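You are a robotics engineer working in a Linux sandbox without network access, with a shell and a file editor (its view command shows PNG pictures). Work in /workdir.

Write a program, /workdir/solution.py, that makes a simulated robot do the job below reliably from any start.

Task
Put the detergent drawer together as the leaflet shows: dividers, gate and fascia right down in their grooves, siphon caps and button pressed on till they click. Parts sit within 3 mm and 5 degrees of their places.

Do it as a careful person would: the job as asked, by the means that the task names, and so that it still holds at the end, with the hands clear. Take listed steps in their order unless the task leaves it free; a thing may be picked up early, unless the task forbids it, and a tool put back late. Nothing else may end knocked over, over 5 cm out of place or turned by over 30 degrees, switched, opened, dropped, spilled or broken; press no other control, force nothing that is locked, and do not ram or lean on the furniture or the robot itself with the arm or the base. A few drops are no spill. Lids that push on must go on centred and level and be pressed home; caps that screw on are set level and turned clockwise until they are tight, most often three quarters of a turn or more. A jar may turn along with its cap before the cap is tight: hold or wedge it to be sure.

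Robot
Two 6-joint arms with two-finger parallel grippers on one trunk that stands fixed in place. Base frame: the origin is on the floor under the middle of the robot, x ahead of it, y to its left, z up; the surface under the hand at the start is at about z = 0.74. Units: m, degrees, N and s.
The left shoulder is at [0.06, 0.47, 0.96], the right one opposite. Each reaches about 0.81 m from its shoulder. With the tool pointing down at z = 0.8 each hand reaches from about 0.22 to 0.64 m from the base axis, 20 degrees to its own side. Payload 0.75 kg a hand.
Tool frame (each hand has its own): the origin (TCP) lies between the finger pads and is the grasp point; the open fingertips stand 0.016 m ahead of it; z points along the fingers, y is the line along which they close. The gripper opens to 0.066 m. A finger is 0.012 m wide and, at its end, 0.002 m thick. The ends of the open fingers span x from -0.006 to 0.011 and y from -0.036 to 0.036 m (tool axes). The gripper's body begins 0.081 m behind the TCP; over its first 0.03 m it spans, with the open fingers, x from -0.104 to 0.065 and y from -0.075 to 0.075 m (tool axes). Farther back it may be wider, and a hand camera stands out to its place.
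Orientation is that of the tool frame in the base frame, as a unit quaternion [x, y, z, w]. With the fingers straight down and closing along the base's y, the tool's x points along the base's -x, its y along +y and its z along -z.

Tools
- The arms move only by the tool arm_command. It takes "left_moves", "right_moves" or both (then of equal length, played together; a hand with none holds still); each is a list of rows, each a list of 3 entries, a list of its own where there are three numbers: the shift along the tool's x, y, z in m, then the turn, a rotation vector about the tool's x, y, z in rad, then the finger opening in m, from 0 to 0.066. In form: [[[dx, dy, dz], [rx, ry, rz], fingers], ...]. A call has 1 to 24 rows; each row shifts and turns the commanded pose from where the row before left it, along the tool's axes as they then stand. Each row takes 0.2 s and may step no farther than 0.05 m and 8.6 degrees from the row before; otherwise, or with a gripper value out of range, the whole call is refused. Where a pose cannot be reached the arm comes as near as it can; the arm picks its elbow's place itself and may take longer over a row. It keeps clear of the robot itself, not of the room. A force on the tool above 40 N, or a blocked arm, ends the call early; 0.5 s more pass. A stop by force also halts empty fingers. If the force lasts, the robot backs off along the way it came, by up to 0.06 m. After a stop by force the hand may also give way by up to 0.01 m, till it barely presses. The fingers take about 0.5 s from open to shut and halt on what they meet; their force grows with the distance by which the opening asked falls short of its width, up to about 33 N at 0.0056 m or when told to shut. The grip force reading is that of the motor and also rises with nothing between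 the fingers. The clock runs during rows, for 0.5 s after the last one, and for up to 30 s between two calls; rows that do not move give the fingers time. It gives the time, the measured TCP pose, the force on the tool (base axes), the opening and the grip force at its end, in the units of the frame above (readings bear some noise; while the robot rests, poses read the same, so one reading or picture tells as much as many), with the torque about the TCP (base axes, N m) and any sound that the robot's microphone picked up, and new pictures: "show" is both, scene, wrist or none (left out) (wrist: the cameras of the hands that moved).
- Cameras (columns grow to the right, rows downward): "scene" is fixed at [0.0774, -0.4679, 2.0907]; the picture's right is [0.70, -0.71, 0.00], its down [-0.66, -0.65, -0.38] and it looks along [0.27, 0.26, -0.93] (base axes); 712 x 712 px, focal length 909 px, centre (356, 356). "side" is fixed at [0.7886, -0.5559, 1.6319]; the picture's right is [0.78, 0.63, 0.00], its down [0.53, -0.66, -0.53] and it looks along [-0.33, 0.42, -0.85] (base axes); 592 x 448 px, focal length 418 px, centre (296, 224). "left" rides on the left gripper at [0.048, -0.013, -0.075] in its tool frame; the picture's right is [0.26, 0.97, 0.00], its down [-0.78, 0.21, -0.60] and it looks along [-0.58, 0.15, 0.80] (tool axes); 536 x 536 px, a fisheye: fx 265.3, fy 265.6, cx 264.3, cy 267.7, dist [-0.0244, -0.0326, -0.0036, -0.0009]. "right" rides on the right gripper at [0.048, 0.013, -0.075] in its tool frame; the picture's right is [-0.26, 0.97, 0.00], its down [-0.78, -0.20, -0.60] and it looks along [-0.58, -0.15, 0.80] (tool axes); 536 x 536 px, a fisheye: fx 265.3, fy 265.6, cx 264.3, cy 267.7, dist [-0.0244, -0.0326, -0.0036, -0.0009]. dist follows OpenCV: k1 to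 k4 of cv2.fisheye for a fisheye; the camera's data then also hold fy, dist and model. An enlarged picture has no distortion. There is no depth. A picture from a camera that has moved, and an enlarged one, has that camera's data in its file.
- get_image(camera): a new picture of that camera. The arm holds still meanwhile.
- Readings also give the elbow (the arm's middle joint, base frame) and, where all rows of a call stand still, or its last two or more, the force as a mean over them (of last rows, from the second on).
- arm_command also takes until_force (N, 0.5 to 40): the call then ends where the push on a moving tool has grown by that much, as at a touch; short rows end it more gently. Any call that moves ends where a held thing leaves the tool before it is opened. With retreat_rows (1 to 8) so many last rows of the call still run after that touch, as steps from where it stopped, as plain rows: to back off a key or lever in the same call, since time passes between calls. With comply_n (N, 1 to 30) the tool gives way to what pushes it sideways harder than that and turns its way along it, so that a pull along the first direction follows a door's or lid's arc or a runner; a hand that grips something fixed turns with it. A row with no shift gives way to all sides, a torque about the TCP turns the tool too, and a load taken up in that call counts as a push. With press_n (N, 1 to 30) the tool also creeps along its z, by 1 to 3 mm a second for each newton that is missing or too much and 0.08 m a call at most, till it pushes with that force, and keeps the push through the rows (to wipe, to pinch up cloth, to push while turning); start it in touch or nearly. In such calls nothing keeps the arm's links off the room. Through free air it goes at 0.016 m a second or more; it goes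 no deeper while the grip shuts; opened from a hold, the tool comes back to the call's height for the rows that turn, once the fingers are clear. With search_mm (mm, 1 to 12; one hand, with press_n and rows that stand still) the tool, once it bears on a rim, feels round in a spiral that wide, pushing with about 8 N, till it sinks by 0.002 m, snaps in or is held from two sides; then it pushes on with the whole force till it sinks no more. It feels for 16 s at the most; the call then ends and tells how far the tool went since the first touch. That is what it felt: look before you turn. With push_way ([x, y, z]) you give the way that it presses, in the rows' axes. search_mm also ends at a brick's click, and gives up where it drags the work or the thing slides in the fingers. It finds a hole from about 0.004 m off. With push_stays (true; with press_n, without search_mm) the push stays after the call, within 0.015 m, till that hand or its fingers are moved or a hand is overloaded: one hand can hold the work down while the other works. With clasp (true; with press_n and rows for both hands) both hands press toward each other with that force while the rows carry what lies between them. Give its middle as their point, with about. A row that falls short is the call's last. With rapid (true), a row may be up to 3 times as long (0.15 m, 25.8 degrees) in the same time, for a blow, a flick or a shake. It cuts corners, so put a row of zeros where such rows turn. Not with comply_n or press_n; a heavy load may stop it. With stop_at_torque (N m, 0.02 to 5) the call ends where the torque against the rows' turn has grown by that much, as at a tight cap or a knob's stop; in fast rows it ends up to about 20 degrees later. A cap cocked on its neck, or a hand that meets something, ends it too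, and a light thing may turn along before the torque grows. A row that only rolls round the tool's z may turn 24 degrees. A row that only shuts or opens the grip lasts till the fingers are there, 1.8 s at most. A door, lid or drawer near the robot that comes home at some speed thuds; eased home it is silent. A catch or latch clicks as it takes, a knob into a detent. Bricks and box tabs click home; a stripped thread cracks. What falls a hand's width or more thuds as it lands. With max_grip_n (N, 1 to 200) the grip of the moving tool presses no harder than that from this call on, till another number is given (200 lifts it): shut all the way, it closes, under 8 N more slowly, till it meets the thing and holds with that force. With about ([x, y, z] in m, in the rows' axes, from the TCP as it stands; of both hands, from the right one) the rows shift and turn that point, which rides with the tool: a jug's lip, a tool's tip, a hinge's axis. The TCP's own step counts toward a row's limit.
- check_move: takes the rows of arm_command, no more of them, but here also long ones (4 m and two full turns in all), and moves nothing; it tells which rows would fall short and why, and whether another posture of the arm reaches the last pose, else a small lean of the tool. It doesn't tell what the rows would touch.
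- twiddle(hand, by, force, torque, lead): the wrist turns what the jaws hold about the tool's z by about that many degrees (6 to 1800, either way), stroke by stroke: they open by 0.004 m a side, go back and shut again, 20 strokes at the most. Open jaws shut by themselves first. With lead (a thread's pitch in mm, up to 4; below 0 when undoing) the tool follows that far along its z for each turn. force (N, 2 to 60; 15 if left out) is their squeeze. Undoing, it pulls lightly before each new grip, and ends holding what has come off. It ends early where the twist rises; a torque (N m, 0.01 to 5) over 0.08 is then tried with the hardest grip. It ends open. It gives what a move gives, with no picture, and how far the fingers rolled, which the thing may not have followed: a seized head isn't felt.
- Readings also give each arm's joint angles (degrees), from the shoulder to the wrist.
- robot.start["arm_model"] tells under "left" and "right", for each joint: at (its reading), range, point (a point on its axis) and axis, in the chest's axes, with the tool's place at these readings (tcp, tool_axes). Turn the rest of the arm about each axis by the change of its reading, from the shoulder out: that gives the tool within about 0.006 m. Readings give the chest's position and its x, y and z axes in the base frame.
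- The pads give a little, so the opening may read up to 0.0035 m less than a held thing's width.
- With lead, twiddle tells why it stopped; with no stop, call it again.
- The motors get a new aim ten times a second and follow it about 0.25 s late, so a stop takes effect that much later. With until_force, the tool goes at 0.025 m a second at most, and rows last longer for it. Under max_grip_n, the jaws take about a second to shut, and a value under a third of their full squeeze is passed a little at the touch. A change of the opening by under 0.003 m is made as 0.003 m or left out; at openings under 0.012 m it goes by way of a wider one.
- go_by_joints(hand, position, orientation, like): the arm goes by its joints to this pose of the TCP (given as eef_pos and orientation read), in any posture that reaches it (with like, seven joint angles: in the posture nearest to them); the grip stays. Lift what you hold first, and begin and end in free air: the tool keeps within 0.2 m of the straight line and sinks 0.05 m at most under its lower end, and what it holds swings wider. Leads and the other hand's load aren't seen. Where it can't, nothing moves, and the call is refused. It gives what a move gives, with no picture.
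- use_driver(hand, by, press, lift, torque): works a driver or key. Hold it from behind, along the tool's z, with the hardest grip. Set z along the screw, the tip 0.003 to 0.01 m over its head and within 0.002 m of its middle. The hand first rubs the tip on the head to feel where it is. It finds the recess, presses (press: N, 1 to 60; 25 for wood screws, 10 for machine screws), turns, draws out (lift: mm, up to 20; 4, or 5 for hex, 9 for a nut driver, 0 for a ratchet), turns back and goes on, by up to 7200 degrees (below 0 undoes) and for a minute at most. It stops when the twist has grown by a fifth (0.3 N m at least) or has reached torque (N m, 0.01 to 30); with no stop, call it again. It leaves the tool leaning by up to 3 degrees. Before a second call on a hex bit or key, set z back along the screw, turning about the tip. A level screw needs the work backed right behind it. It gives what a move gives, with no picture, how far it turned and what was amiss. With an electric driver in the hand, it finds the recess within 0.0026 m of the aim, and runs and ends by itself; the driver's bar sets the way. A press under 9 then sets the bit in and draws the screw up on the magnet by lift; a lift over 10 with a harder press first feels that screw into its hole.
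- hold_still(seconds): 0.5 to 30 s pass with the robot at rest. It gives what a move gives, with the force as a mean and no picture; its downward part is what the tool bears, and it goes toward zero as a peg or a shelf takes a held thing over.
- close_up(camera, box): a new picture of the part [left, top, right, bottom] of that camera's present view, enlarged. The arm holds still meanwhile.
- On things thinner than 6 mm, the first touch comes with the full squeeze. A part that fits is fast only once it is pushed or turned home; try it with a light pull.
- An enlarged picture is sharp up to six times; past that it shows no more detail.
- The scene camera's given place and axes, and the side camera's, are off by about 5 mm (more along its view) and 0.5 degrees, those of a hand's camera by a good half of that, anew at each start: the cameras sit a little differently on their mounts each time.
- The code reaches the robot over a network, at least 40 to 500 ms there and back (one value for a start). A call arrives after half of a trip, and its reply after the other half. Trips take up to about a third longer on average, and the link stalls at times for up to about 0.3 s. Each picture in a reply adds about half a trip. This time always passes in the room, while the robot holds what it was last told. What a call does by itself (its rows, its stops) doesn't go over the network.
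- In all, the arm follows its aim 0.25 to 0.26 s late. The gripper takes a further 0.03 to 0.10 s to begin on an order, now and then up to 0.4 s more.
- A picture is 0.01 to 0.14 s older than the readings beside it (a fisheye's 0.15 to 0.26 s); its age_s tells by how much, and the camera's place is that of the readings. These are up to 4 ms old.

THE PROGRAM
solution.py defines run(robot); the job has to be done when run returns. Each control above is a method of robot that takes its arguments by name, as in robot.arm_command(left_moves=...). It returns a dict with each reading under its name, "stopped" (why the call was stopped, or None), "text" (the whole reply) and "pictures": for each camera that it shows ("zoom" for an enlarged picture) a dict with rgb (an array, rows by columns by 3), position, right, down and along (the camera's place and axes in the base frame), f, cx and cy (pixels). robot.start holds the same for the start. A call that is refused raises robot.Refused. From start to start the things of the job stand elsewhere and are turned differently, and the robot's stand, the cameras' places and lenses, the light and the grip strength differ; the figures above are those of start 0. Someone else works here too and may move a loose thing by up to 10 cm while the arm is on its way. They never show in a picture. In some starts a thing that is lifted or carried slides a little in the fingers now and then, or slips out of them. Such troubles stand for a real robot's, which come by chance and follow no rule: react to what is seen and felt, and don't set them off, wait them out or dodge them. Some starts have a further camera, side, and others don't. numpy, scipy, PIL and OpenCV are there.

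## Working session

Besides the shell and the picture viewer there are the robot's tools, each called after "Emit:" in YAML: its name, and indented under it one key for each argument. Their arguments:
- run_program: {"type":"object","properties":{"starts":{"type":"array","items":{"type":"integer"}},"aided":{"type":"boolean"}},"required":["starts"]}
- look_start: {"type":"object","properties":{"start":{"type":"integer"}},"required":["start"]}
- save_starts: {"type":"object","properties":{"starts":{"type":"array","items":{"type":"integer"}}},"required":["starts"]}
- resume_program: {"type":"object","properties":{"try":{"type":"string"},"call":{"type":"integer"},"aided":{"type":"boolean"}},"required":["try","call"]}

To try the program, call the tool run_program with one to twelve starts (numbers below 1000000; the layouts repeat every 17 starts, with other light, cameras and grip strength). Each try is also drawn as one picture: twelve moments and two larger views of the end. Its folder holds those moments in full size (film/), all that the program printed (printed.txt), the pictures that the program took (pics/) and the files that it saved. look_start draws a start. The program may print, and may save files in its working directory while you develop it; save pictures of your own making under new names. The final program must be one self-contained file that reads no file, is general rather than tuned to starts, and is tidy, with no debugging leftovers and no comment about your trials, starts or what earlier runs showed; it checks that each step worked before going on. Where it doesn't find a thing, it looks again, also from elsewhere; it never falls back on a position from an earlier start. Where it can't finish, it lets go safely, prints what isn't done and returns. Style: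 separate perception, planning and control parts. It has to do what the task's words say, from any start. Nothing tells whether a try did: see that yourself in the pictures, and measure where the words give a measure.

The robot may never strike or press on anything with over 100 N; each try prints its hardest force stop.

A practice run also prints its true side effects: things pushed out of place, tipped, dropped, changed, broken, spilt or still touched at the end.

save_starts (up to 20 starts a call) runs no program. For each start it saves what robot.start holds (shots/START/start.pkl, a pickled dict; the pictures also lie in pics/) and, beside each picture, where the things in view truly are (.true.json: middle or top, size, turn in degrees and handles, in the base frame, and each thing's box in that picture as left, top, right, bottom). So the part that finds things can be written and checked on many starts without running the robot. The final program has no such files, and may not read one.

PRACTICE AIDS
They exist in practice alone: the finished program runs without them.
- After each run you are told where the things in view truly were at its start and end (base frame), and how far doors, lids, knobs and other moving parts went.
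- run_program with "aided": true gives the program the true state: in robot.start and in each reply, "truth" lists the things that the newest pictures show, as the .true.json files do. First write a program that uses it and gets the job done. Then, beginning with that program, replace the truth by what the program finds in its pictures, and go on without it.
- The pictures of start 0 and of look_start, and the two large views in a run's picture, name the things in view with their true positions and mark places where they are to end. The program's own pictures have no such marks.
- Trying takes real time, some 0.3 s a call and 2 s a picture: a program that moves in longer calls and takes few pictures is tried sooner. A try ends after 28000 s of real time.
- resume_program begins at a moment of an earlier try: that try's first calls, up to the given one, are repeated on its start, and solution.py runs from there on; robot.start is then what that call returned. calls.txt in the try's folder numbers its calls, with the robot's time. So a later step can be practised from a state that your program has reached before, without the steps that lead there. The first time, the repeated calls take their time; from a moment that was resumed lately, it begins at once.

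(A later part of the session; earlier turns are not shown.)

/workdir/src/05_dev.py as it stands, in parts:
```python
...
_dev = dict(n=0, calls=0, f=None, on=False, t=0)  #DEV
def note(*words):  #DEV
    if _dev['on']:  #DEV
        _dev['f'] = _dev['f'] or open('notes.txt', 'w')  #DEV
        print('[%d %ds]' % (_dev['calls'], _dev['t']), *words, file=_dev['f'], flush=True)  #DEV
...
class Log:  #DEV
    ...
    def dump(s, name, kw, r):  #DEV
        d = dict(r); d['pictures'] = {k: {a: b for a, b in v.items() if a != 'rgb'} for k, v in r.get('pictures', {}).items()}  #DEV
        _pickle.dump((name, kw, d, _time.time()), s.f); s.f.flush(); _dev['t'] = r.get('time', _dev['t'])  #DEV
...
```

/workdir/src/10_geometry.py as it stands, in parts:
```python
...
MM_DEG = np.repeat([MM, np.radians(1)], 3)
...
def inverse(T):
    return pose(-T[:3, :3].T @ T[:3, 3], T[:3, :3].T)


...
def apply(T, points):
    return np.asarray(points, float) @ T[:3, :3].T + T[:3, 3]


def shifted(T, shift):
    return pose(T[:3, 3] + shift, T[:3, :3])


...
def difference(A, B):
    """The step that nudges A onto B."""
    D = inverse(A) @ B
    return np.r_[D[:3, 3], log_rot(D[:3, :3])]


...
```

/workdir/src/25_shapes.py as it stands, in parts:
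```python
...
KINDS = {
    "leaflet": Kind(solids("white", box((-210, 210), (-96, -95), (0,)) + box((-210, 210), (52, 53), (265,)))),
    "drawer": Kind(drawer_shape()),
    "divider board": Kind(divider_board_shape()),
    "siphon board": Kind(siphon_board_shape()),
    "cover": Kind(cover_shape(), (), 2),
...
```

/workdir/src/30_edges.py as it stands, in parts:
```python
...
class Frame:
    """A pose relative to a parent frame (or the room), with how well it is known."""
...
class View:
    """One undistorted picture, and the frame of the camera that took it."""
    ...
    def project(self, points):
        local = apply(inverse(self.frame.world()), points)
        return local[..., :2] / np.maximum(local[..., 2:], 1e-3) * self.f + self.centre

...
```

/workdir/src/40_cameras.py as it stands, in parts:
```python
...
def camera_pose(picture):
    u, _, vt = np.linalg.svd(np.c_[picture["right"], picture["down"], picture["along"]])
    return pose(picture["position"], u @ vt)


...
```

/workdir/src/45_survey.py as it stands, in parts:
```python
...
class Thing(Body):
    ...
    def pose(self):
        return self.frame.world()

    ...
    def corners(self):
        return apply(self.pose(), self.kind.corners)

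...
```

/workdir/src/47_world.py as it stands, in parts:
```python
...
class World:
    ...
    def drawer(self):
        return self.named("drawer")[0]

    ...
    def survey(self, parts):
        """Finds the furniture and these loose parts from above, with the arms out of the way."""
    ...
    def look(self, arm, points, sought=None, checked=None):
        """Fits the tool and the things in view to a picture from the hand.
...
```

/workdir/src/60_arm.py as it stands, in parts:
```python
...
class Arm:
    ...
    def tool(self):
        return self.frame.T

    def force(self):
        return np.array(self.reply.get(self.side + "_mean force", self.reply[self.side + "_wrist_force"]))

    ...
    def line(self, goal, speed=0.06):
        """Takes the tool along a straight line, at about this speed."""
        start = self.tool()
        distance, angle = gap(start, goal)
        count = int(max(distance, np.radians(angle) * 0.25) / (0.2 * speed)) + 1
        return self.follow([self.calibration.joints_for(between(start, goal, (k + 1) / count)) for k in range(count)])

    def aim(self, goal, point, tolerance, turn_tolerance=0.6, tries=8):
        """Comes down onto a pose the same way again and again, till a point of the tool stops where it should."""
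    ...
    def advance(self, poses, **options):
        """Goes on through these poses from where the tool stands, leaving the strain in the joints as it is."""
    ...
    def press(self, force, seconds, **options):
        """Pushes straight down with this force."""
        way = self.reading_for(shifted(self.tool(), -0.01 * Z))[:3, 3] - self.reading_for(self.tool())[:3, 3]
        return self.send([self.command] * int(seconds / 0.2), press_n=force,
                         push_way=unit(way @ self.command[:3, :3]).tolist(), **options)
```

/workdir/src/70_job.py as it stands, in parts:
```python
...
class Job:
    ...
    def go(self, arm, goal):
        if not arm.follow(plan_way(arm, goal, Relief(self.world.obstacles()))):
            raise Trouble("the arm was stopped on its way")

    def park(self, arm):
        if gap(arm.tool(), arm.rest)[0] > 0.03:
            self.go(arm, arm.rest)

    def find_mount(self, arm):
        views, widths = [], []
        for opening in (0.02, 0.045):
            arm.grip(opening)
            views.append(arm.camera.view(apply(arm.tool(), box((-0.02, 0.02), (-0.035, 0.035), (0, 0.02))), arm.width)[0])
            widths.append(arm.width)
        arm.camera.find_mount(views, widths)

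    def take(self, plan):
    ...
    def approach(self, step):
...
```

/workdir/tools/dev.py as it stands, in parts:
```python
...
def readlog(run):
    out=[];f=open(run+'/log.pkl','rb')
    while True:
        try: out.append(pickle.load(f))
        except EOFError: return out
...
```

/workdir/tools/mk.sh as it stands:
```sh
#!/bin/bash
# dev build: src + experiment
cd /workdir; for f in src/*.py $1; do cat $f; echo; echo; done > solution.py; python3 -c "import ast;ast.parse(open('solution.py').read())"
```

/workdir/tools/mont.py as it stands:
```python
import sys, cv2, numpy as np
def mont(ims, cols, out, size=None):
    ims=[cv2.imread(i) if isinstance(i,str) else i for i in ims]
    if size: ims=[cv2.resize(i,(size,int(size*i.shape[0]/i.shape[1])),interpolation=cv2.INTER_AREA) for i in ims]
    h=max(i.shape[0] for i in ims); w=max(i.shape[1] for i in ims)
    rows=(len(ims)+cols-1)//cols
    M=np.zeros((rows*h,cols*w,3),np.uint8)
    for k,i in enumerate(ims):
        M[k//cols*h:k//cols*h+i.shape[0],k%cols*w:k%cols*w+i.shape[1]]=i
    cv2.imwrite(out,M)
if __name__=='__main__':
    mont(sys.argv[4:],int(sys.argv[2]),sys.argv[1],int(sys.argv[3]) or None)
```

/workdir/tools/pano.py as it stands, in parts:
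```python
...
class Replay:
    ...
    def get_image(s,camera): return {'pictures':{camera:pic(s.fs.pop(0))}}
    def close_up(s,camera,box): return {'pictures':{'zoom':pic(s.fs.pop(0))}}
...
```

```bash
cd /workdir && cat src/47_world.py src/50_planning.py src/60_arm.py src/70_job.py exp/e11.py
```

```text
# ======================================================================================
# Perception: keeping track of everything
# ======================================================================================

class Trouble(Exception):
    """A step did not go as planned."""


def cube(middle, half):
    return middle + np.array(box(*[(-half, half)] * 3))


class World:
    """The things on the table, as the fixed cameras and the hands' cameras show them."""

    REGION = np.array(box((0.2, 0.72), (-0.62, 0.48), (TABLE + BOARD,)))

    def __init__(self, robot):
        self.camera = FixedCamera(robot, "scene")
        self.things, self.fixtures, self.edge = [], [], None

    def named(self, name):
        return [thing for thing in self.things if thing.name == name]

    @property
    def drawer(self):
        return self.named("drawer")[0]

    @property
    def boards(self):
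        return [thing for thing in self.things if thing.kind.tone == "wood"]

    def obstacles(self):
        return [thing for thing in self.things if not thing.held] + self.fixtures

    def survey(self, parts):
        """Finds the furniture and these loose parts from above, with the arms out of the way."""
        view = self.camera.view(self.REGION)
        chart, found = Chart(view), []
        find_all(FURNITURE[:3], view, chart, found)
        first = self.edge is None
        if first:
            for thing in found:
                thing.loosen(15, 0.02, 0.02, 3)
            fit([view], found, [view.frame] + [thing.frame for thing in found], reach=0.003)
            chart = Chart(view)
            chart.strike_out(found[0])
            self.edge = chart.edge
        cloth = chart.cloth()
        if cloth:
            chart.strike_out(cloth)
        find_all([name for name in KINDS for _ in range((list(FURNITURE[3:]) + parts).count(name))], view, chart, found)
        self.things = found
        if first:
            self.fixtures = [self._side_wall()] + [cloth] * bool(cloth)
        for thing in found:
            thing.square_up()
        note("survey", [(t.name, round(t.score, 2)) for t in found])  #DEV

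    def _side_wall(self):
        """The table ends at a wall on the right: the hands stay near the things on that side."""
        y = min(thing.corners()[:, 1].min() for thing in self.things) / MM - 140
        return Body(solids("other", box((-100, 1000), (y - 200, y), (0, 2000))), Frame(np.eye(4)))

    def look(self, arm, points, sought=None, checked=None):
        """Fits the tool and the things in view to a picture from the hand.

        A thing that is sought may have been moved; one that is checked may stand off its seat.
        """
        view, reading = arm.camera.view(points, arm.width)
        arm.take_reading(reading)
        tool, doubt = arm.frame, arm.calibration.uncertainty()
        tool.expected, tool.information = tool.T.copy(), np.linalg.inv(doubt)
        seen = [thing for thing in self.things if thing.name != "leaflet"
                and view.contains(view.project(apply(thing.pose(), thing.kind.skin)), -20).sum() > 4]
        standing = [thing for thing in seen if not thing.held]
        movable = [thing for thing in seen if not thing.seated or thing is checked]
        if not standing:
            return None
        distance = min(norm(thing.middle() - view.frame.world()[:3, 3]) for thing in standing)
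        shift, turn = np.sqrt(np.diag(doubt).reshape(2, 3).max(1))
        reach = 3 * np.hypot(shift, turn * distance)
        if reach > 0.006:
            search(view, standing, [tool], seen, reach, np.degrees(2.5 * turn))
        if sought in standing:
            sought.loosen(15, 0.05, 0.1, 8) if sought.name in FURNITURE else sought.loosen(15, 3, 1, 8)
            search(view, self.with_parts(sought), [sought.frame], seen, 0.02, 12)
        for thing in movable:
            self._loosen(thing, tool, thing is sought or thing is checked)
        outcome = fit([view], seen, [tool] + [thing.frame for thing in movable], (), 0.003, 0.0008)
        for thing in seen:
            thing.score = outcome.score(thing)
        if max(thing.score for thing in standing) > 0.3:
            arm.calibration.learn(tool.T, outcome.covariance[:6, :6])
        show(view, outcome, arm, seen)  #DEV
        return outcome

    def with_parts(self, thing):
        return [other for other in self.things if thing.frame in other.frame.chain()]

    @staticmethod
    def _loosen(thing, tool, unsure):
        if thing.held:
            thing.loosen_about(tool.T @ pose(FINGERTIP - 0.007 * Z), (1.5, 0.5, 1.5, 1.5, 3, 1.5))
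        elif thing.kind.tone == "wood":
            thing.loosen(0.5, 0.05, 0.1, 0.2)
        elif thing.name == "drawer":
            thing.loosen(5 if unsure else 2, 0.05, 0.1, 3 if unsure else 1)
        elif thing.seated:
            thing.loosen(1, 2, 5, 1)
        else:
            thing.loosen(5 if unsure else 1.5, 2, 0.7, 4 if unsure else 2)
# ======================================================================================
# Planning
# ======================================================================================

class Relief:
    """How high things stand over each spot of the table."""

    LOW, SHAPE = np.array([-0.1, -0.9]), (1100, 1700)

    def __init__(self, bodies):
        self.height = np.full(self.SHAPE, TABLE, np.float32)
        for body in bodies:
            for solid in body.solids:
                self._add(solid, body.frame.world())
        self._grown = {}

    def _add(self, solid, T):
        corners = (apply(T, solid.corners)[:, :2] - self.LOW) / MM
        low = np.clip(np.floor(corners.min(0)), 0, self.SHAPE).astype(int)
        high = np.clip(np.ceil(corners.max(0)) + 1, 0, self.SHAPE).astype(int)
        spots = np.moveaxis(np.mgrid[low[0]:high[0], low[1]:high[1]], 0, -1) * MM + self.LOW
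        normals = solid.normals @ T[:3, :3].T
        room = solid.offsets + normals @ T[:3, 3] - spots @ normals[:, :2].T
        slope = np.where(np.abs(normals[:, 2]) < 1e-6, 1e-6, normals[:, 2])
        top, bottom = (room / slope)[..., slope > 0].min(-1), (room / slope)[..., slope < 0].max(-1)
        patch = self.height[low[0]:high[0], low[1]:high[1]]
        patch[:] = np.where(top >= bottom, np.maximum(patch, top), patch)

    def under(self, points, margin):
        """The greatest height within so many millimetres of each point."""
        if margin not in self._grown:
            disc = cv2.getStructuringElement(cv2.MORPH_ELLIPSE, (2 * margin + 1,) * 2)
            self._grown[margin] = cv2.dilate(self.height, disc)
        cells = np.clip(np.rint((points[..., :2] - self.LOW) / MM).astype(int), 0, np.array(self.SHAPE) - 1)
        return self._grown[margin][cells[..., 0], cells[..., 1]]

    def overlap(self, poses, points, margin):
        """For each pose, how far these points of it must rise to be clear."""
        placed = points @ np.swapaxes(poses[:, :3, :3], 1, 2) + poses[:, None, :3, 3]
        return (self.under(placed, margin) - placed[..., 2]).max(1)

    def rise(self, tools, openings, margin):
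        """For each tool pose, how far the gripper must rise to be clear, by a margin in millimetres."""
        gaps = np.broadcast_to(openings, len(tools))[:, None, None] / 2 * FINGER_SIDES[:, None] * Y
        return np.maximum(self.overlap(tools, FINGER_POINTS + gaps, margin),
                          self.overlap(tools, HAND_POINTS, 6 + margin) + (2 + margin) * MM)


MARGINS = (1, 2, 4)
LEAST_SLACK = 8.0
ROOM_TO_TAKE, ROOM_TO_LEAVE = 0.013, 0.010


def lean(tools):
    return np.degrees(np.arccos(np.clip(-tools[..., 2, 2], -1, 1)))


def reach_quality(arm, tools):
    """From 0 for poses that the arm takes with ease, down to -inf for those out of its reach."""
    slack = np.inf
    for lift in (0, 0.05):
        raised = tools.copy()
        raised[..., 2, 3] += lift
        slack = np.minimum(slack, arm.kinematics.slack(arm.kinematics.solve(raised)))
    return np.where(slack > LEAST_SLACK, -3 * (1 - ramp(slack, LEAST_SLACK, 22)) ** 2 - (lean(tools) / 50) ** 2, -np.inf)


def level_enough(tools):
    return (lean(tools) < 62) & (np.abs(tools[..., 2, 1]) < 0.35)


def taking_quality(tools, grips, around, with_it):
    """How freely the gripper gets to these grips; around is the relief without the thing."""
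    quality = np.full(len(tools), -np.inf)
    rows = np.flatnonzero(level_enough(tools) & (grips.widths + 0.008 < WIDEST))
    for margin in MARGINS:
        if len(rows):
            wide = np.minimum(grips.widths[rows] + ROOM_TO_TAKE, WIDEST)
            rise = np.maximum(with_it.rise(tools[rows], wide, margin), around.rise(tools[rows], grips.widths[rows], margin))
            rows = rows[rise < 0.0007]
            quality[rows] = -2.0 / margin
    return quality - grips.penalties - 4 * np.abs(tools[:, 2, 1])


def leaving_quality(tools, widths, around, limit):
    """How freely the gripper can let go at these poses or at most limit above them, and how far above."""
    quality, height = np.full(len(tools), -np.inf), np.zeros(len(tools))
    rows = np.flatnonzero(level_enough(tools))
    for margin in MARGINS:
        if len(rows):
            rise = np.max([around.rise(tools[rows], widths[rows] + room, margin) for room in (0, ROOM_TO_LEAVE)], 0)
            rows, rise = rows[rise < limit], np.maximum(rise[rise < limit], 0)
            value = -2.0 / margin - 1.5 * rise / limit
            better = value > quality[rows]
            quality[rows[better]], height[rows[better]] = value[better], rise[better]
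    return quality, height


def sight_quality(arm, name, grips):
    """How well the hand's camera sees the foot of a thing held so."""
    kind = KINDS[name]
    foot = kind.corners[kind.corners[:, 2] < kind.corners[:, 2].min() + 0.007]
    points = (foot - grips.poses[:, None, :3, 3]) @ grips.poses[:, :3, :3]
    eye, axis = arm.camera.nominal[:3, 3], arm.camera.nominal[:3, 2]
    rays = unit(points - eye)
    ahead = np.cross(rays, FINGERTIP + 0.005 * X - eye)[..., 1] < 0
    angle = np.where(ahead, np.degrees(np.arccos(rays @ axis)), 90).min(1)
    return -4 * ramp(angle, 35, 60)


class Plan:
    """Which arm takes a thing with which grip, where it is to go, and how high above that it is let go."""

    def __init__(self, quality, arm, thing, grip, goal, rise):
        self.quality, self.arm, self.thing, self.goal, self.rise = quality, arm, thing, goal, rise
        self.grip, self.width = grip.poses, grip.widths


def plan_step(arms, step, things, drawer, bodies):
    """The best way to take one of these things to the step's seat, or None."""
    best, with_it = None, Relief(bodies)
    for thing in things:
        around = Relief([body for body in bodies if body is not thing])
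        grips = GRIPS[thing.name]
        taking = taking_quality(thing.pose() @ grips.poses, grips, around, with_it)
        grips, taking = grips[taking > -np.inf], taking[taking > -np.inf]
        for twin in thing.kind.twins if len(grips) else ():
            tools = drawer.pose() @ step.seat @ twin @ grips.poses
            leaving, rise = leaving_quality(tools, grips.widths, around, step.release)
            for arm in arms:
                quality = (taking + leaving + reach_quality(arm, thing.pose() @ grips.poses) + reach_quality(arm, tools)
                           + sight_quality(arm, thing.name, grips))
                k = quality.argmax()
                if quality[k] > (best.quality if best else -np.inf):
                    best = Plan(quality[k], arm, thing, grips[k], step.seat @ twin, rise[k])
    return best


def plan_way(arm, goal, relief):
    """Joint postures that take the tool, and what it holds, up, across and down to a pose."""
    def postures(a, b):
        count = int(np.abs((b - a) / np.radians([6, 5, 6, 7, 7, 7.5])).max()) + 1
        return [a + (b - a) * (k + 1) / count for k in range(count)]

    def upright(a, b):
        count = int(abs(b[2, 3] - a[2, 3]) / 0.02) + 1
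        return [arm.calibration.joints_for(between(a, b, (k + 1) / count)) for k in range(count)]

    start = arm.tool()
    lowest = min(start[2, 3], goal[2, 3])
    for height in np.arange(lowest, max(TABLE + 0.3, lowest + 0.01), 0.02):
        first, last = (shifted(T, Z * max(height - T[2, 3], 0)) for T in (start, goal))
        across = postures(arm.calibration.joints_for(first), arm.calibration.joints_for(last))
        tools = np.array([first] + [arm.calibration.true_pose(q) for q in across])
        tools = np.array([between(a, b, share) for a, b in zip(tools, tools[1:]) for share in (0, 0.5)] + [last])
        rise = relief.rise(tools, arm.opening, 14)
        if arm.holds:
            rise = np.maximum(rise, relief.overlap(tools @ arm.holds.frame.T, arm.holds.kind.skin, 14))
        if rise.max() < -0.025:
            break
    return (upright(start, first) if height > start[2, 3] else []) + across + (
        upright(last, goal) if height > goal[2, 3] else [])
# ======================================================================================
# Control: one arm
# ======================================================================================

class Arm:
    """Moves one tool to true poses, through its calibration and against its joints' friction."""

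    DRAG = np.radians([0.1, 0.85, 0.5, 0.2, 0.2, 0.15])
    SAG = np.radians([0.0, 0.37, -0.1, 0.18, 0.28, 0.0])
    SWING = np.radians([0.8, 3.0, 2.2])

    def __init__(self, robot, side):
        self.robot, self.side = robot, side
        start, model = robot.start, robot.start["arm_model"][side]
        self.kinematics = Kinematics(model, np.array(start["chest position"]))
        reading = pose(start[side + "_eef_pos"], Rotation.from_matrix(np.transpose(model["tool_axes"])).as_matrix())
        self.q = self.kinematics.solve(reading)
        self.calibration = Calibration(self.kinematics, self.q)
        self.frame = Frame(reading)
        self.camera = HandCamera(robot, side, self.frame, reading)
        self.command, self.reply = reading, start
        self.opening = self.width = min(start[side + "_width"], WIDEST)
        self.holds, self.sounds = None, ""
        inward = rot(Z, -92 if side == "left" else 92)
        self.rest = pose(self.kinematics.shoulder + inward @ (0.25, 0, 0.11), inward @ DOWN)

    def tool(self):
        return self.frame.T

    def force(self):
        return np.array(self.reply.get(self.side + "_mean force", self.reply[self.side + "_wrist_force"]))

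    def take_reading(self, reading):
        self.q = self.kinematics.solve(reading)
        self.calibration.move_to(self.q)
        self.frame.T = self.calibration.true_pose(self.q)

    def reading_for(self, T):
        return self.kinematics.forward(self.calibration.joints_for(T))

    def _call(self, rows, **options):
        """Plays rows; tells whether they ran to their end."""
        self.reply = reply = self.robot.arm_command(**{self.side + "_moves": rows}, **options)
        self.width = reply[self.side + "_width"]
        self.sounds += " ".join(line for line in reply["text"].splitlines() if line.startswith("sound"))
        R = Rotation.from_quat(reply[self.side + "_orientation"]).as_matrix()
        self.take_reading(pose(reply[self.side + "_eef_pos"], R))
        if reply["stopped"] or "press_n" in options:
            note("stopped", self.side, reply["stopped"], self.force(), reply["text"].split("chest axes")[1].split("\n", 1)[1:])  #DEV
            self.command = self.kinematics.forward(self.q)
        return not reply["stopped"]

    def send(self, commands, **options):
        """Takes the commanded pose through these poses, one a row as far as their steps allow."""
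        rows, ends = [], [self.command]
        for goal in commands:
            start = ends[-1]
            distance, angle = gap(start, goal)
            count = int(max(distance / 0.048, angle / 8.3)) + 1
            for k in range(count):
                end = between(start, goal, (k + 1) / count)
                step = np.round(difference(ends[-1], end), 7)
                rows.append([step[:3].tolist(), step[3:].tolist(), self.opening])
                ends.append(end)
        for first in range(0, len(rows), 24):
            self.command = ends[min(first + 24, len(rows))]
            if not self._call(rows[first:first + 24], **options):
                return False
        return True

    def grip(self, opening):
        self.opening = float(np.clip(opening, 0, WIDEST))
        self.send([self.command] * 2)

    def follow(self, path):
        """Goes through joint postures, one a row, and then takes the strain off the joints."""
        path = np.array(path)
        ways = np.clip(np.diff(np.vstack([self.q, path]), axis=0) * len(path) / np.radians(0.06), -1, 1)
        postures = [self.q + 0.7 * ways[0] * self.DRAG, *(path + ways * self.DRAG)]
        postures += [postures[-1]] * 2 + [path[-1]]
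        if not self.send([self.kinematics.forward(q - self.SAG) for q in postures]):
            return False
        miss = (self.q - path[-1]) * np.abs(ways[-1])
        self.command = self.kinematics.forward(path[-1] - self.SAG + np.clip(miss, -0.03, 0.03))
        return True

    def line(self, goal, speed=0.06):
        """Takes the tool along a straight line, at about this speed."""
        start = self.tool()
        distance, angle = gap(start, goal)
        count = int(max(distance, np.radians(angle) * 0.25) / (0.2 * speed)) + 1
        return self.follow([self.calibration.joints_for(between(start, goal, (k + 1) / count)) for k in range(count)])

    def aim(self, goal, point, tolerance, turn_tolerance=0.6, tries=8):
        """Comes down onto a pose the same way again and again, till a point of the tool stops where it should."""
        wanted = self.reading_for(goal)
        q = self.kinematics.solve(wanted)
        rates = np.linalg.inv(self.kinematics.jacobian(q))[:, :3] @ wanted[:3, :3].T
        descent = rates @ (-0.03 * Z)
        ways = np.where(descent >= 0, 1.0, -1.0)
        swing = np.linalg.solve(rates[:3], -ways[:3] * np.maximum(np.abs(descent[:3]), self.SWING))
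        swing[2] = max(swing[2], 0.02)
        command = self.kinematics.forward(q - self.SAG + np.clip(descent / np.radians(0.5), -1, 1) * self.DRAG)
        shifts = [swing] * 3 + [(swing + 0.015 * Z) / 2, 0.015 * Z, 0.01 * Z, 0.005 * Z, 0 * Z, 0 * Z]
        for attempt in range(tries):
            if not self.send([shifted(self.command, 0.012 * Z)] + [shifted(command, shift) for shift in shifts]):
                return False
            reached = self.kinematics.forward(self.q)
            miss, turn = apply(wanted, point) - apply(reached, point), log_rot(wanted[:3, :3] @ reached[:3, :3].T)
            askew = np.degrees(norm(turn)) > turn_tolerance * (1 + attempt / 4)
            note("  aim", miss / MM, np.degrees(turn))  #DEV
            if not askew and norm(miss * (1, 1, 0.4)) < tolerance * (1 + attempt / 8):
                return True
            if askew:
                command = turned(command, exp_rot(0.8 * turn), apply(command, point))
            command = shifted(command, miss * (1.0 if attempt == 0 else 0.65))
        return False

    def advance(self, poses, **options):
        """Goes on through these poses from where the tool stands, leaving the strain in the joints as it is."""
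        start, origin = self.command, self.reading_for(self.tool())
        commands = []
        for T in poses:
            wanted = self.reading_for(T)
            turn = wanted[:3, :3] @ origin[:3, :3].T if gap(self.tool(), T)[1] > 0.05 else np.eye(3)
            commands.append(pose(start[:3, 3] + wanted[:3, 3] - origin[:3, 3], turn @ start[:3, :3]))
        return self.send(commands, **options)

    def press(self, force, seconds, **options):
        """Pushes straight down with this force."""
        way = self.reading_for(shifted(self.tool(), -0.01 * Z))[:3, 3] - self.reading_for(self.tool())[:3, 3]
        return self.send([self.command] * int(seconds / 0.2), press_n=force,
                         push_way=unit(way @ self.command[:3, :3]).tolist(), **options)
# ======================================================================================
# Control: the job
# ======================================================================================

class Job:
    def __init__(self, robot):
        self.robot, self.world = robot, World(robot)
        self.arms = [Arm(robot, "left"), Arm(robot, "right")]
        self.steps = leaflet_steps()

    def go(self, arm, goal):
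        if not arm.follow(plan_way(arm, goal, Relief(self.world.obstacles()))):
            raise Trouble("the arm was stopped on its way")

    def park(self, arm):
        if gap(arm.tool(), arm.rest)[0] > 0.03:
            self.go(arm, arm.rest)

    def find_mount(self, arm):
        views, widths = [], []
        for opening in (0.02, 0.045):
            arm.grip(opening)
            views.append(arm.camera.view(apply(arm.tool(), box((-0.02, 0.02), (-0.035, 0.035), (0, 0.02))), arm.width)[0])
            widths.append(arm.width)
        arm.camera.find_mount(views, widths)

    def take(self, plan):
        arm, thing, world = plan.arm, plan.thing, self.world
        arm.grip(plan.width + ROOM_TO_TAKE)
        pads = lambda: apply(thing.pose() @ plan.grip, FINGERTIP)
        arm.line(shifted(thing.pose() @ plan.grip, 0.028 * Z))
        world.look(arm, cube(pads(), 0.035), sought=thing)
        for _ in range(3):
            arm.line(thing.pose() @ plan.grip, 0.04)
            world.look(arm, cube(pads(), 0.03))
            miss = difference(arm.tool() @ pose(FINGERTIP), thing.pose() @ plan.grip @ pose(FINGERTIP)) / MM_DEG
            note("take miss", miss)  #DEV
            if np.abs(miss[:3]).max() < 1.8:
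                break
        arm.grip(0)
        note("gripped", arm.width, arm.reply[arm.side + "_grip_force"])  #DEV
        held = inverse(arm.tool()) @ thing.pose()
        pad, planned = FINGERTIP - 0.007 * Z, inverse(plan.grip)
        held = turned(held, exp_rot(np.cross(held[:3, :3] @ plan.grip[:3, 1], Y)), pad)
        held = shifted(held, -Y * apply(held, apply(plan.grip, pad))[1])
        thing.attach(arm.frame, held)
        thing.held, arm.holds = True, thing
        arm.line(shifted(arm.tool(), 0.04 * Z), 0.04)
        world.look(arm, thing.corners())
        note("in hand", difference(held, thing.frame.T) / MM_DEG, arm.width)  #DEV

    def approach(self, step):
        world = self.world
        plan = plan_step(self.arms, step, [t for t in world.named(step.name) if not t.seated], world.drawer, world.obstacles())
        arm, thing = plan.arm, plan.thing
        for other in self.arms:
            if other is not arm:
                self.park(other)
        arm.grip(WIDEST)
        self.go(arm, shifted(thing.pose() @ plan.grip, 0.07 * Z))
        world.look(arm, cube(thing.middle(), 0.1), sought=thing)
        thing.square_up()
        plan = plan_step([arm], step, [thing], world.drawer, world.obstacles())
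        note("plan", step.name, arm.side, round(plan.quality, 2), "lean", lean(thing.pose() @ plan.grip).round(), plan.grip[:3, 3] / MM, "rise", plan.rise)  #DEV
        self.go(arm, shifted(thing.pose() @ plan.grip, 0.07 * Z))
        return plan
def run(robot):
    robot=Log(robot);J=Job(robot);W=J.world
    for a in J.arms: J.find_mount(a);J.park(a)
    W.survey([s.name for s in J.steps])
    st=J.steps[0];plan=J.approach(st);J.take(plan);arm,thing=plan.arm,plan.thing
    goal=lambda h: shifted(W.drawer.pose()@plan.goal,Z*h)@inverse(thing.frame.T)
    J.go(arm,goal(st.entry+.03))
    W.look(arm,np.vstack([thing.corners(),W.drawer.corners()]),sought=W.drawer)
    for k in range(3):
        arm.aim(goal(st.entry+.005),thing.frame.T[:3,3],.0005)
        W.look(arm,thing.corners())
        note('rel',difference(shifted(W.drawer.pose()@plan.goal,Z*(st.entry+.005)),thing.pose())/MM_DEG)
```

```bash
cd /workdir && ls runs/015_start8 runs/015_start8/pics | head -80; cat runs/015_start8/notes.txt; cat tools/dev.py; ls runs; ls shots | head -30
```

```text
runs/015_start8:
calls.txt
film
film.png
log.pkl
look001.jpg
look001.pkl
look002.jpg
look002.pkl
look003.jpg
look003.pkl
look004.jpg
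look004.pkl
look005.jpg
look005.pkl
look006.jpg
look006.pkl
look007.jpg
look007.pkl
look008.jpg
look008.pkl
look009.jpg
look009.pkl
notes.txt
pics
printed.txt
solution.py

runs/015_start8/pics:
000_left.json
000_left.png
000_right.json
000_right.png
000_scene.json
000_scene.png
000_side.json
000_side.png
002_zoom.json
002_zoom.png
004_zoom.json
004_zoom.png
008_zoom.json
008_zoom.png
010_zoom.json
010_zoom.png
013_scene.json
013_scene.png
014_zoom.json
014_zoom.png
015_zoom.json
015_zoom.png
016_zoom.json
016_zoom.png
017_zoom.json
017_zoom.png
018_zoom.json
018_zoom.png
019_zoom.json
019_zoom.png
025_zoom.json
025_zoom.png
030_zoom.json
030_zoom.png
033_zoom.json
033_zoom.png
035_zoom.json
035_zoom.png
039_zoom.json
039_zoom.png
041_zoom.json
041_zoom.png
046_zoom.json
046_zoom.png
053_zoom.json
053_zoom.png
066_zoom.json
066_zoom.png
[4 3s] mount left 0.96 [-0.17 -0.84  4.57  0.18 -0.12 -0.01]
[9 13s] mount right 0.96 [ 0.83  2.5   1.12  0.07 -0.07  0.1 ]
[17 19s] find drawer 0.61
[17 19s] find siphon board 0.52
[17 19s] find divider board 0.6
[17 19s] find leaflet 0.67
[17 19s] find cover 0.52
[17 19s] find gate 0.44
[17 19s] find cap 0.78
[17 19s] find cap 0.7
[17 19s] find button 0.47
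[17 19s] find fascia 0.59
[17 19s] find long divider 0.64
[17 19s] find short divider 0.64
[17 19s] find short divider 0.57
[17 19s] survey [('drawer', np.float64(0.61)), ('divider board', np.float64(0.6)), ('siphon board', np.float64(0.52)), ('leaflet', np.float64(0.67)), ('cover', np.float64(0.52)), ('gate', np.float64(0.44)), ('cap', np.float64(0.78)), ('cap', np.float64(0.7)), ('button', np.float64(0.47)), ('long divider', np.float64(0.64)), ('fascia', np.float64(0.59)), ('short divider', np.float64(0.64)), ('short divider', np.float64(0.57))]
[21 44s] look 1 [ 3.69 -0.12 -0.65  0.1   0.62  0.76] drawe:0.63 sipho:0.82 cover:0.29 cap:0.49 cap:0.61 butto:0.48 long :0.83
[21 44s] plan long divider right -1.57 lean 22.0 [19.27  0.   40.4 ] rise 0.0
[25 51s] look 2 [-0.63 -0.53  0.07 -0.5  -0.18 -0.12] sipho:0.84 cover:0.67 long :0.81
[27 55s] look 3 [-0.11 -0.07 -0.04 -0.27 -0.02 -0.06] sipho:0.83 cover:0.66 long :0.83
[27 55s] take miss [ 0.49 -1.98  0.36  0.34  0.11  0.21]
[29 57s] look 4 [ 0.36  0.09 -0.24  0.01  0.03  0.04] sipho:0.83 cover:0.65 long :0.84
[29 57s] take miss [-1.27 -0.68  1.13  0.37 -0.49  0.12]
[30 59s] gripped 0.0018 33.3
[32 62s] look 5 [0.13 0.28 0.68 0.69 0.28 0.1 ] drawe:0.48 sipho:0.82 cover:0.52 cap:0.60 cap:0.66 long :0.77
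[32 62s] in hand [-0.11 -0.17  0.43 -0.28  0.05 -0.1 ] 0.0018
[34 67s] look 6 [ 2.22 -1.99 -0.29  0.27  0.34  0.17] drawe:0.76 divid:0.79 gate:0.25 long :0.74 short:0.72
[35 71s]   aim [-2.93 -2.24  1.7 ] [-0.24  0.42  0.21]
[36 74s]   aim [ 0.28 -0.05 -0.51] [-0.25  0.44  0.14]
[37 74s] look 7 [ 0.13 -0.57  0.07  0.02  0.07  0.2 ] drawe:0.79 divid:0.64 long :0.68 short:0.58
[37 74s] rel [-0.83  0.15  0.28  0.41  0.46 -0.18]
[38 78s]   aim [-4.74  0.75  2.78] [-0.32  0.26  0.31]
[39 81s]   aim [-0.18 -1.15 -0.07] [-0.17  0.12  0.13]
[40 83s]   aim [ 1.62 -1.05 -0.97] [-0.17  0.12  0.13]
[41 86s]   aim [-0.19  0.04 -0.72] [-0.33  0.13  0.12]
[42 86s] look 8 [ 0.29 -0.08 -0.06 -0.   -0.01 -0.  ] drawe:0.80 divid:0.66 long :0.70 short:0.58
[42 86s] rel [-0.31  0.71  0.57  0.34  0.39 -0.26]
[43 90s]   aim [-3.09 -1.26  2.12] [-0.19  0.09  0.16]
[44 93s]   aim [-1.36  0.68 -0.71] [-0.26  0.17  0.17]
[45 96s]   aim [ 0.46 -0.68 -1.35] [-0.35  0.24  0.27]
[46 99s]   aim [ 1.61 -0.26  3.02] [-0.19  0.09  0.16]
[47 101s]   aim [-1.1   0.45 -1.08] [-0.17  0.07  0.23]
[48 104s]   aim [ 0.34 -0.42 -2.01] [-0.26  0.17  0.17]
[49 107s]   aim [-0.67 -1.13 -0.06] [-0.42  0.18  0.17]
[50 110s]   aim [-0.69 -0.42  1.23] [-0.41  0.34  0.2 ]
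[51 110s] look 9 [ 0.25 -0.04 -0.21 -0.02 -0.05 -0.01] drawe:0.79 divid:0.67 long :0.69 short:0.56
[51 110s] rel [-0.79  1.1  -1.56  0.39  0.38 -0.25]
import glob, json, os, sys, pickle
import numpy as np, cv2
np.set_printoptions(precision=3,suppress=True,linewidth=170)
def load_src(upto='99'):
    g={'__name__':'sol'}
    for f in sorted(glob.glob('/workdir/src/*.py')):
        if os.path.basename(f)[:2]<=upto: exec(compile(open(f).read(),f,'exec'),g)
    g.pop('__name__');return g
def pic(path):
    d=json.load(open(path[:-4]+'.json'));d['rgb']=cv2.imread(path)[:,:,::-1].copy();d['path']=path
    return d
def campose(p):
    T=np.eye(4);R=np.c_[p['right'],p['down'],p['along']];u,_,v=np.linalg.svd(R);T[:3,:3]=u@v;T[:3,3]=p['position'];return T
def draw(view,groups,scale=1,crop=None):
    im=cv2.resize(view.rgb[:,:,::-1],None,fx=scale,fy=scale,interpolation=cv2.INTER_CUBIC)
    for g in groups:
        if g.view is not view: continue
        T=g.body.frame.world();px=view.project(g.points@T[:3,:3].T+T[:3,3]);s=g.support(1.2*g.pitch)
        for p,q in zip(px,s):
            c=(0,200,0) if q>0.4 else (0,0,255)
            cv2.circle(im,tuple(int(v) for v in ((p+0.5)*scale-0.5)*16),int(16*max(1,scale*0.6)),c,-1,cv2.LINE_AA,4)
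    return im
def readlog(run):
    out=[];f=open(run+'/log.pkl','rb')
    while True:
        try: out.append(pickle.load(f))
        except EOFError: return out
sys.path.insert(0,'/workdir/tools')
from mont import mont
002_start8
003_start8
004_start8
005_start3
006_start3
007_start1
008_start3
009_start3
010_start3
011_start3
012_start22
013_start17
013_start18
013_start19
013_start20
013_start21
013_start22
013_start23
013_start24
013_start25
013_start26
013_start27
013_start31
014_start0
014_start8
015_start8
0
1
10
11
12
13
14
15
16
2
3
4
5
6
7
8
9
```

View /workdir/runs/015_start8/film.png

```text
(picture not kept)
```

```bash
cd /workdir && cat >> src/05_dev.py <<'EOF'
def checkpoint(job, label='', **extra):  #DEV
    if not _dev['on']: return  #DEV
    class P(_pickle.Pickler):  #DEV
        def persistent_id(s, o):  #DEV
            if isinstance(o, Log): return ('robot', 0)  #DEV
            if isinstance(o, type) and globals().get(o.__name__) is o and o.__module__ == Log.__module__: return ('class', o.__name__)  #DEV
            if isinstance(o, Kind): return ('kind', [k for k, v in KINDS.items() if v is o][0])  #DEV
            if isinstance(o, list):  #DEV
                for k, v in KINDS.items():  #DEV
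                    if v.solids is o: return ('solids', k)  #DEV
    with open('state%03d.pkl' % _dev['calls'], 'wb') as f: P(f, 2).dump((job, extra, _dev['calls'], _dev['n']))  #DEV
    note('checkpoint', label)  #DEV
def restore(robot, path):  #DEV
    class U(_pickle.Unpickler):  #DEV
        def persistent_load(s, p):  #DEV
            return robot if p[0] == 'robot' else globals()[p[1]] if p[0] == 'class' else KINDS[p[1]] if p[0] == 'kind' else KINDS[p[1]].solids  #DEV
    job, extra, _dev['calls'], _dev['n'] = U(open(path, 'rb')).load()  #DEV
    return job, extra  #DEV
EOF
head -45 runs/015_start8/calls.txt | cut -c1-150 | tail -15; python3 - <<'EOF'
import sys;sys.path.insert(0,'/workdir/tools')
from dev import *
L=readlog('/workdir/runs/015_start8')
print(L[36][2]['text']);print(L[36][2].keys())
EOF
cat > exp/e12.py <<'EOF'
def run(robot):
    robot=Log(robot);J=Job(robot);W=J.world
    for a in J.arms: J.find_mount(a);J.park(a)
    W.survey([s.name for s in J.steps])
    checkpoint(J,'surveyed')
    st=J.steps[0];plan=J.approach(st);J.take(plan);arm,thing=plan.arm,plan.thing
    goal=lambda h: shifted(W.drawer.pose()@plan.goal,Z*h)@inverse(thing.frame.T)
    J.go(arm,goal(st.entry+.03))
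    W.look(arm,np.vstack([thing.corners(),W.drawer.corners()]),sought=W.drawer)
    checkpoint(J,'hover',plan=plan)
    rel=lambda: note('rel',difference(W.drawer.pose()@plan.goal,thing.pose())/MM_DEG,arm.force())
    arm.line(shifted(goal(st.entry+.004),W.drawer.pose()[:3,:3]@(.002,.002,0)))
    W.look(arm,thing.corners());rel()
    arm.press(10,4.6,search_mm=6)
    print(arm.reply['text'])
    W.look(arm,thing.corners(),sought=W.drawer);rel()
EOF
tools/mk.sh exp/e12.py
```

```text
31 62.7 s arm_command
32 63.0 s close_up
33 67.7 s arm_command
34 68.0 s close_up
35 71.5 s arm_command
36 74.4 s arm_command
37 74.8 s close_up
38 78.1 s arm_command
39 81.1 s arm_command
40 83.9 s arm_command
41 86.8 s arm_command
42 87.2 s close_up
43 90.4 s arm_command
44 93.2 s arm_command
45 96.1 s arm_command
time: 74.4
left_eef_pos: [0.0505, 0.2223, 1.0695]
left_orientation: [0.719, 0.695, 0.002, 0.007]
left_wrist_force: [-0.7, -0.8, 0.5]
left_wrist_torque: [-0.04, -0.02, 0.0]
left_width: 0.0447
left_grip_force: 0.1
left_joint angles: [92.8, -21.3, 0.0, 109.7, -0.7, 91.2, 0.7]
left_elbow: [0.0631, 0.5231, 1.2611]
right_eef_pos: [0.4455, -0.0229, 0.833]
right_orientation: [0.739, 0.644, 0.157, -0.117]
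right_wrist_force: [1.0, 1.0, 2.1]
right_wrist_torque: [-0.18, 0.09, 0.07]
right_width: 0.0018
right_grip_force: 32.9
right_joint angles: [45.2, 43.4, 0.0, 70.2, 16.1, 48.2, 134.2]
right_elbow: [0.2361, -0.2929, 1.1369]
right joints allow a turn about the tool's z of: [40.0, -310.0]
chest position: [-0.0001, -0.0001, 0.9599]
chest axes: [[1.0, 0.0, 0.0], [0.0, 1.0, 0.0], [0.0, 0.0, 1.0]]
dict_keys(['stopped', 'text', 'time', 'left_eef_pos', 'left_orientation', 'left_wrist_force', 'left_wrist_torque', 'left_width', 'left_grip_force', 'left_joint angles', 'left_elbow', 'right_eef_pos', 'right_orientation', 'right_wrist_force', 'right_wrist_torque', 'right_width', 'right_grip_force', 'right_joint angles', 'right_elbow', "right joints allow a turn about the tool's z of", 'chest position', 'chest axes', 'pictures'])
```

Emit:
run_program:
  starts: [8]

```text
start 8: the program ran to its end; ended at 94 s after 38 calls; force stops 0; side effects: dd wall is still touched; picture: runs/016_start8/film.png
truly, at the start (base frame, m): detergent drawer middle [0.449, -0.004, 0.764], turned -99.0 degrees; long divider middle [0.477, -0.29, 0.771], turned -88.0 degrees; short divider middle [0.42, 0.249, 0.771], turned -89.0 degrees; short divider middle [0.421, 0.184, 0.771], turned -89.0 degrees; liquid gate middle [0.31, 0.215, 0.776], turned -89.0 degrees; softener cover middle [0.393, -0.221, 0.759], turned 90.0 degrees; drawer fascia middle [0.369, 0.316, 0.784], turned -89.0 degrees; siphon cap middle [0.295, -0.18, 0.757], turned -47.0 degrees; siphon cap middle [0.296, -0.282, 0.757], turned 143.0 degrees; release button middle [0.404, -0.403, 0.757], turned -68.0 degrees; divider board middle [0.37, 0.254, 0.75], turned -89.0 degrees; drawer leaflet middle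 [0.679, 0.007, 0.873], turned -92.0 degrees; yellow t-shirt middle [0.625, 0.514, 0.775], its own corners (two of the hem, then the upper outer ends) [[0.63, 0.594, 0.742], [0.648, 0.518, 0.741], [0.527, 0.497, 0.741], [0.698, 0.574, 0.743]], the middle of its top edge [0.572, 0.422, 0.742], 17% lying open; siphon board middle [0.392, -0.293, 0.751], turned -88.0 degrees
truly, at the end (base frame, m): detergent drawer middle [0.452, -0.012, 0.764], turned -98.0 degrees; long divider middle [0.456, -0.006, 0.788], turned -99.0 degrees; short divider middle [0.42, 0.249, 0.771], turned -89.0 degrees; short divider middle [0.421, 0.184, 0.771], turned -89.0 degrees; liquid gate middle [0.31, 0.215, 0.776], turned -89.0 degrees; softener cover middle [0.393, -0.221, 0.759], turned 90.0 degrees; drawer fascia middle [0.369, 0.316, 0.784], turned -89.0 degrees; siphon cap middle [0.297, -0.179, 0.757], turned 28.0 degrees; siphon cap middle [0.297, -0.281, 0.757], turned 58.0 degrees; release button middle [0.404, -0.403, 0.757], turned -69.0 degrees; drawer leaflet middle [0.679, 0.007, 0.873], turned -92.0 degrees; siphon board middle [0.392, -0.293, 0.751], turned -88.0 degrees; divider board middle [0.37, 0.254, 0.75], turned -89.0 degrees
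time: 93.4
left_eef_pos: [0.0505, 0.2223, 1.0694]
left_orientation: [0.719, 0.695, 0.002, 0.007]
left_wrist_force: [-0.1, -0.1, -0.3]
left_mean force: [-0.03, 0.08, 0.0]
left_wrist_torque: [0.01, 0.0, 0.03]
left_width: 0.0447
left_grip_force: 0.0
left_joint angles: [92.8, -21.3, 0.0, 109.7, -0.7, 91.2, 0.7]
left_elbow: [0.0631, 0.5231, 1.2611]
right_eef_pos: [0.4499, -0.0325, 0.8069]
right_orientation: [0.724, 0.629, 0.234, -0.163]
right_wrist_force: [1.3, -4.1, 12.1]
right_mean force: [0.85, 0.55, 8.49]
right_wrist_torque: [0.25, -0.02, 0.24]
right_width: 0.002
right_grip_force: 32.9
right_joint angles: [42.4, 41.8, 0.0, 82.6, 35.0, 31.8, 114.2]
right_elbow: [0.2409, -0.3049, 1.1441]
right joints allow a turn about the tool's z of: [60.0, -290.0]
the right tool went since the first touch: [0.0002, -0.0079, -0.0007]
chest position: [-0.0003, -0.0002, 0.9599]
chest axes: [[1.0, 0.0, 0.0002], [0.0, 1.0, 0.0001], [-0.0002, -0.0001, 1.0]]
```

```bash
cd /workdir && tail -12 runs/016_start8/notes.txt | cut -c1-330; ls runs/016_start8 | tr '\n' ' '; python3 -c "
import sys;sys.path.insert(0,'tools')
import cv2,glob,numpy as np
f=sorted(glob.glob('runs/016_start8/look*.jpg'))[-2:]
cv2.imwrite('view/a.png',np.hstack([cv2.imread(p) for p in f]))"
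```

```text
[29 57s] look 4 [ 0.01  0.21  0.09  0.05 -0.04  0.07] sipho:0.86 cover:0.64 long :0.84
[29 57s] take miss [-0.11 -1.07  1.7   0.46 -0.02 -0.2 ]
[30 59s] gripped 0.0018 32.7
[32 62s] look 5 [0.15 0.34 0.49 0.69 0.29 0.09] drawe:0.49 sipho:0.77 cover:0.52 cap:0.63 cap:0.59 long :0.78
[32 62s] in hand [ 5.76  0.04 -6.07 -0.32 -8.64 -0.02] 0.0018
[34 68s] look 6 [ 2.83 -1.65  0.04  0.33  0.27  0.12] drawe:0.77 divid:0.82 gate:0.39 long :0.74 short:0.58 short:0.78
[34 68s] checkpoint hover
[36 71s] look 7 [ 0.16 -0.28  0.21  0.15  0.07  0.03] drawe:0.79 divid:0.78 gate:0.46 long :0.72 short:0.80
[36 71s] rel [ 1.41  1.31 45.56 -0.12  0.21 -0.  ] [ 1.3  1.2 -1. ]
[37 93s] stopped right None [0.85 0.55 8.49] []
[38 93s] look 8 [ 0.64 -1.08  0.01 -0.12  0.04  0.05] drawe:0.78 divid:0.75 gate:0.24 long :0.33 short:0.75
[38 93s] rel [-7.4   5.53 21.79  4.53  6.99 -0.95] [0.85 0.55 8.49]
calls.txt film film.png log.pkl look001.jpg look001.pkl look002.jpg look002.pkl look003.jpg look003.pkl look004.jpg look004.pkl look005.jpg look005.pkl look006.jpg look006.pkl look007.jpg look007.pkl look008.jpg look008.pkl notes.txt pics printed.txt solution.py state017.pkl state034.pkl 
```

View /workdir/view/a.png

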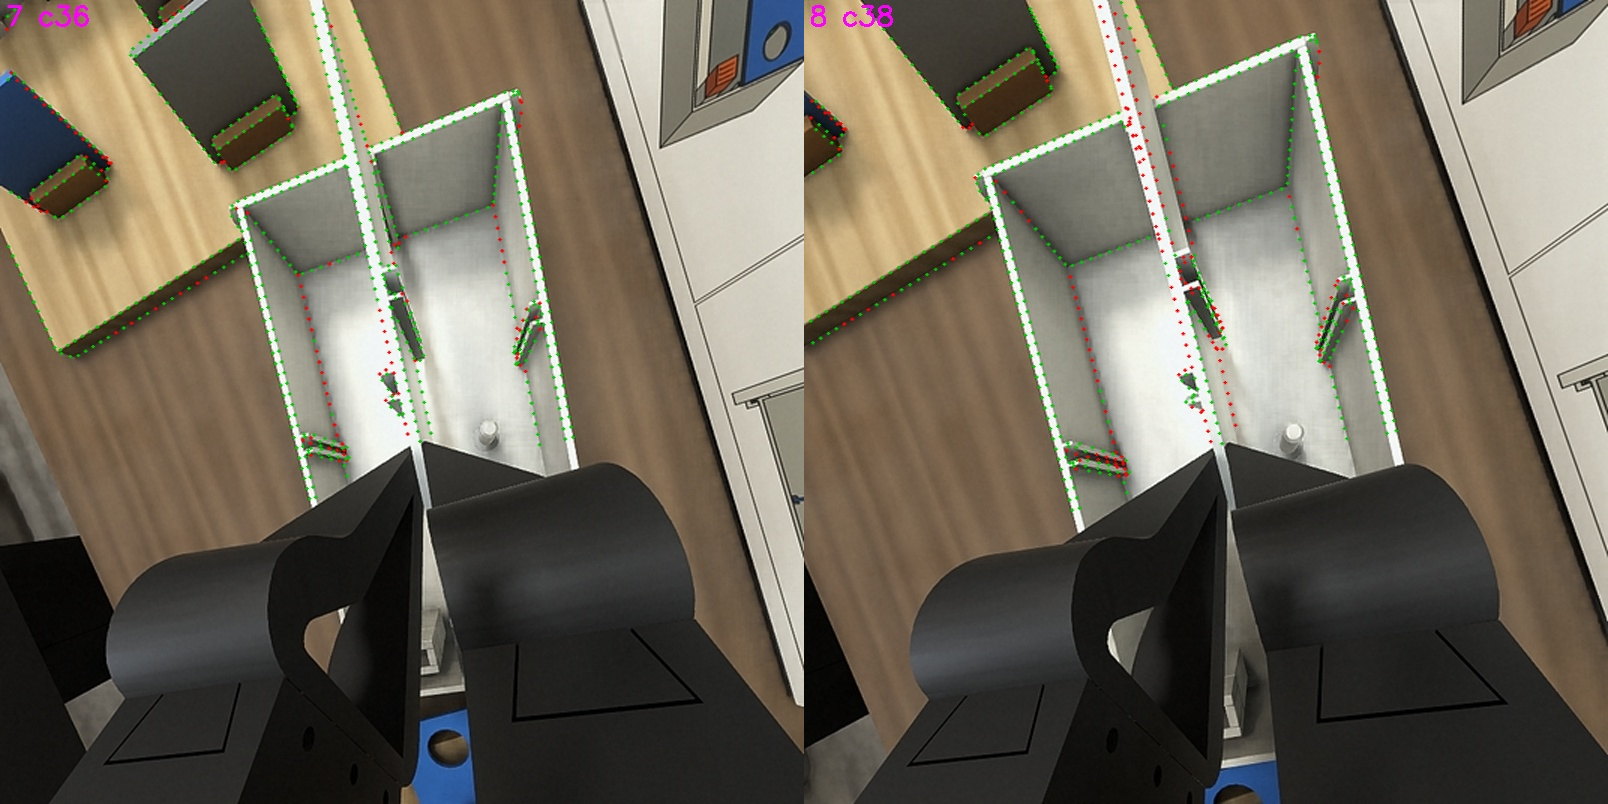

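```bash
cd /workdir && cat > exp/e13.py <<'EOF'
def zoomat(robot,W,cam,p,half,name):
    pic=robot.get_image(camera=cam)['pictures'][cam]
    fr=W.camera.frame if cam=='scene' else Frame(camera_pose(pic))
    u=View(pic,fr).project(p)
    z=robot.close_up(camera=cam,box=[int(u[0]-half),int(u[1]-half),int(u[0]+half),int(u[1]+half)])['pictures']['zoom']
    cv2.imwrite(name+'.png',z['rgb'][:,:,::-1])
def run(robot):
    robot=Log(robot);J,ex=restore(robot,'/workdir/runs/016_start8/state034.pkl');W=J.world;plan=ex['plan']
    st=J.steps[0];arm,thing=plan.arm,plan.thing
    goal=lambda h: shifted(W.drawer.pose()@plan.goal,Z*h)@inverse(thing.frame.T)
    rel=lambda: note('rel',difference(W.drawer.pose()@plan.goal,thing.pose())/MM_DEG,arm.force())
    W.look(arm,thing.corners());rel()
    for s in (-1,1):
        for cam in ('scene','side'):
            zoomat(robot,W,cam,apply(thing.pose(),(s*.1,0,.01)),30 if cam=='scene' else 25,'z_%s_%d'%(cam,s))
    for k in range(2):
        arm.aim(goal(st.entry+.003),thing.frame.T[:3,3],.0006)
        W.look(arm,thing.corners());rel()
    checkpoint(J,'aimed',plan=plan)
    for k in range(4):
        arm.advance([shifted(arm.tool(),-Z*.001*(i+1)) for i in range(4)])
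        W.look(arm,thing.corners());rel()
EOF
tools/mk.sh exp/e13.py
```

```text
(no output)
```

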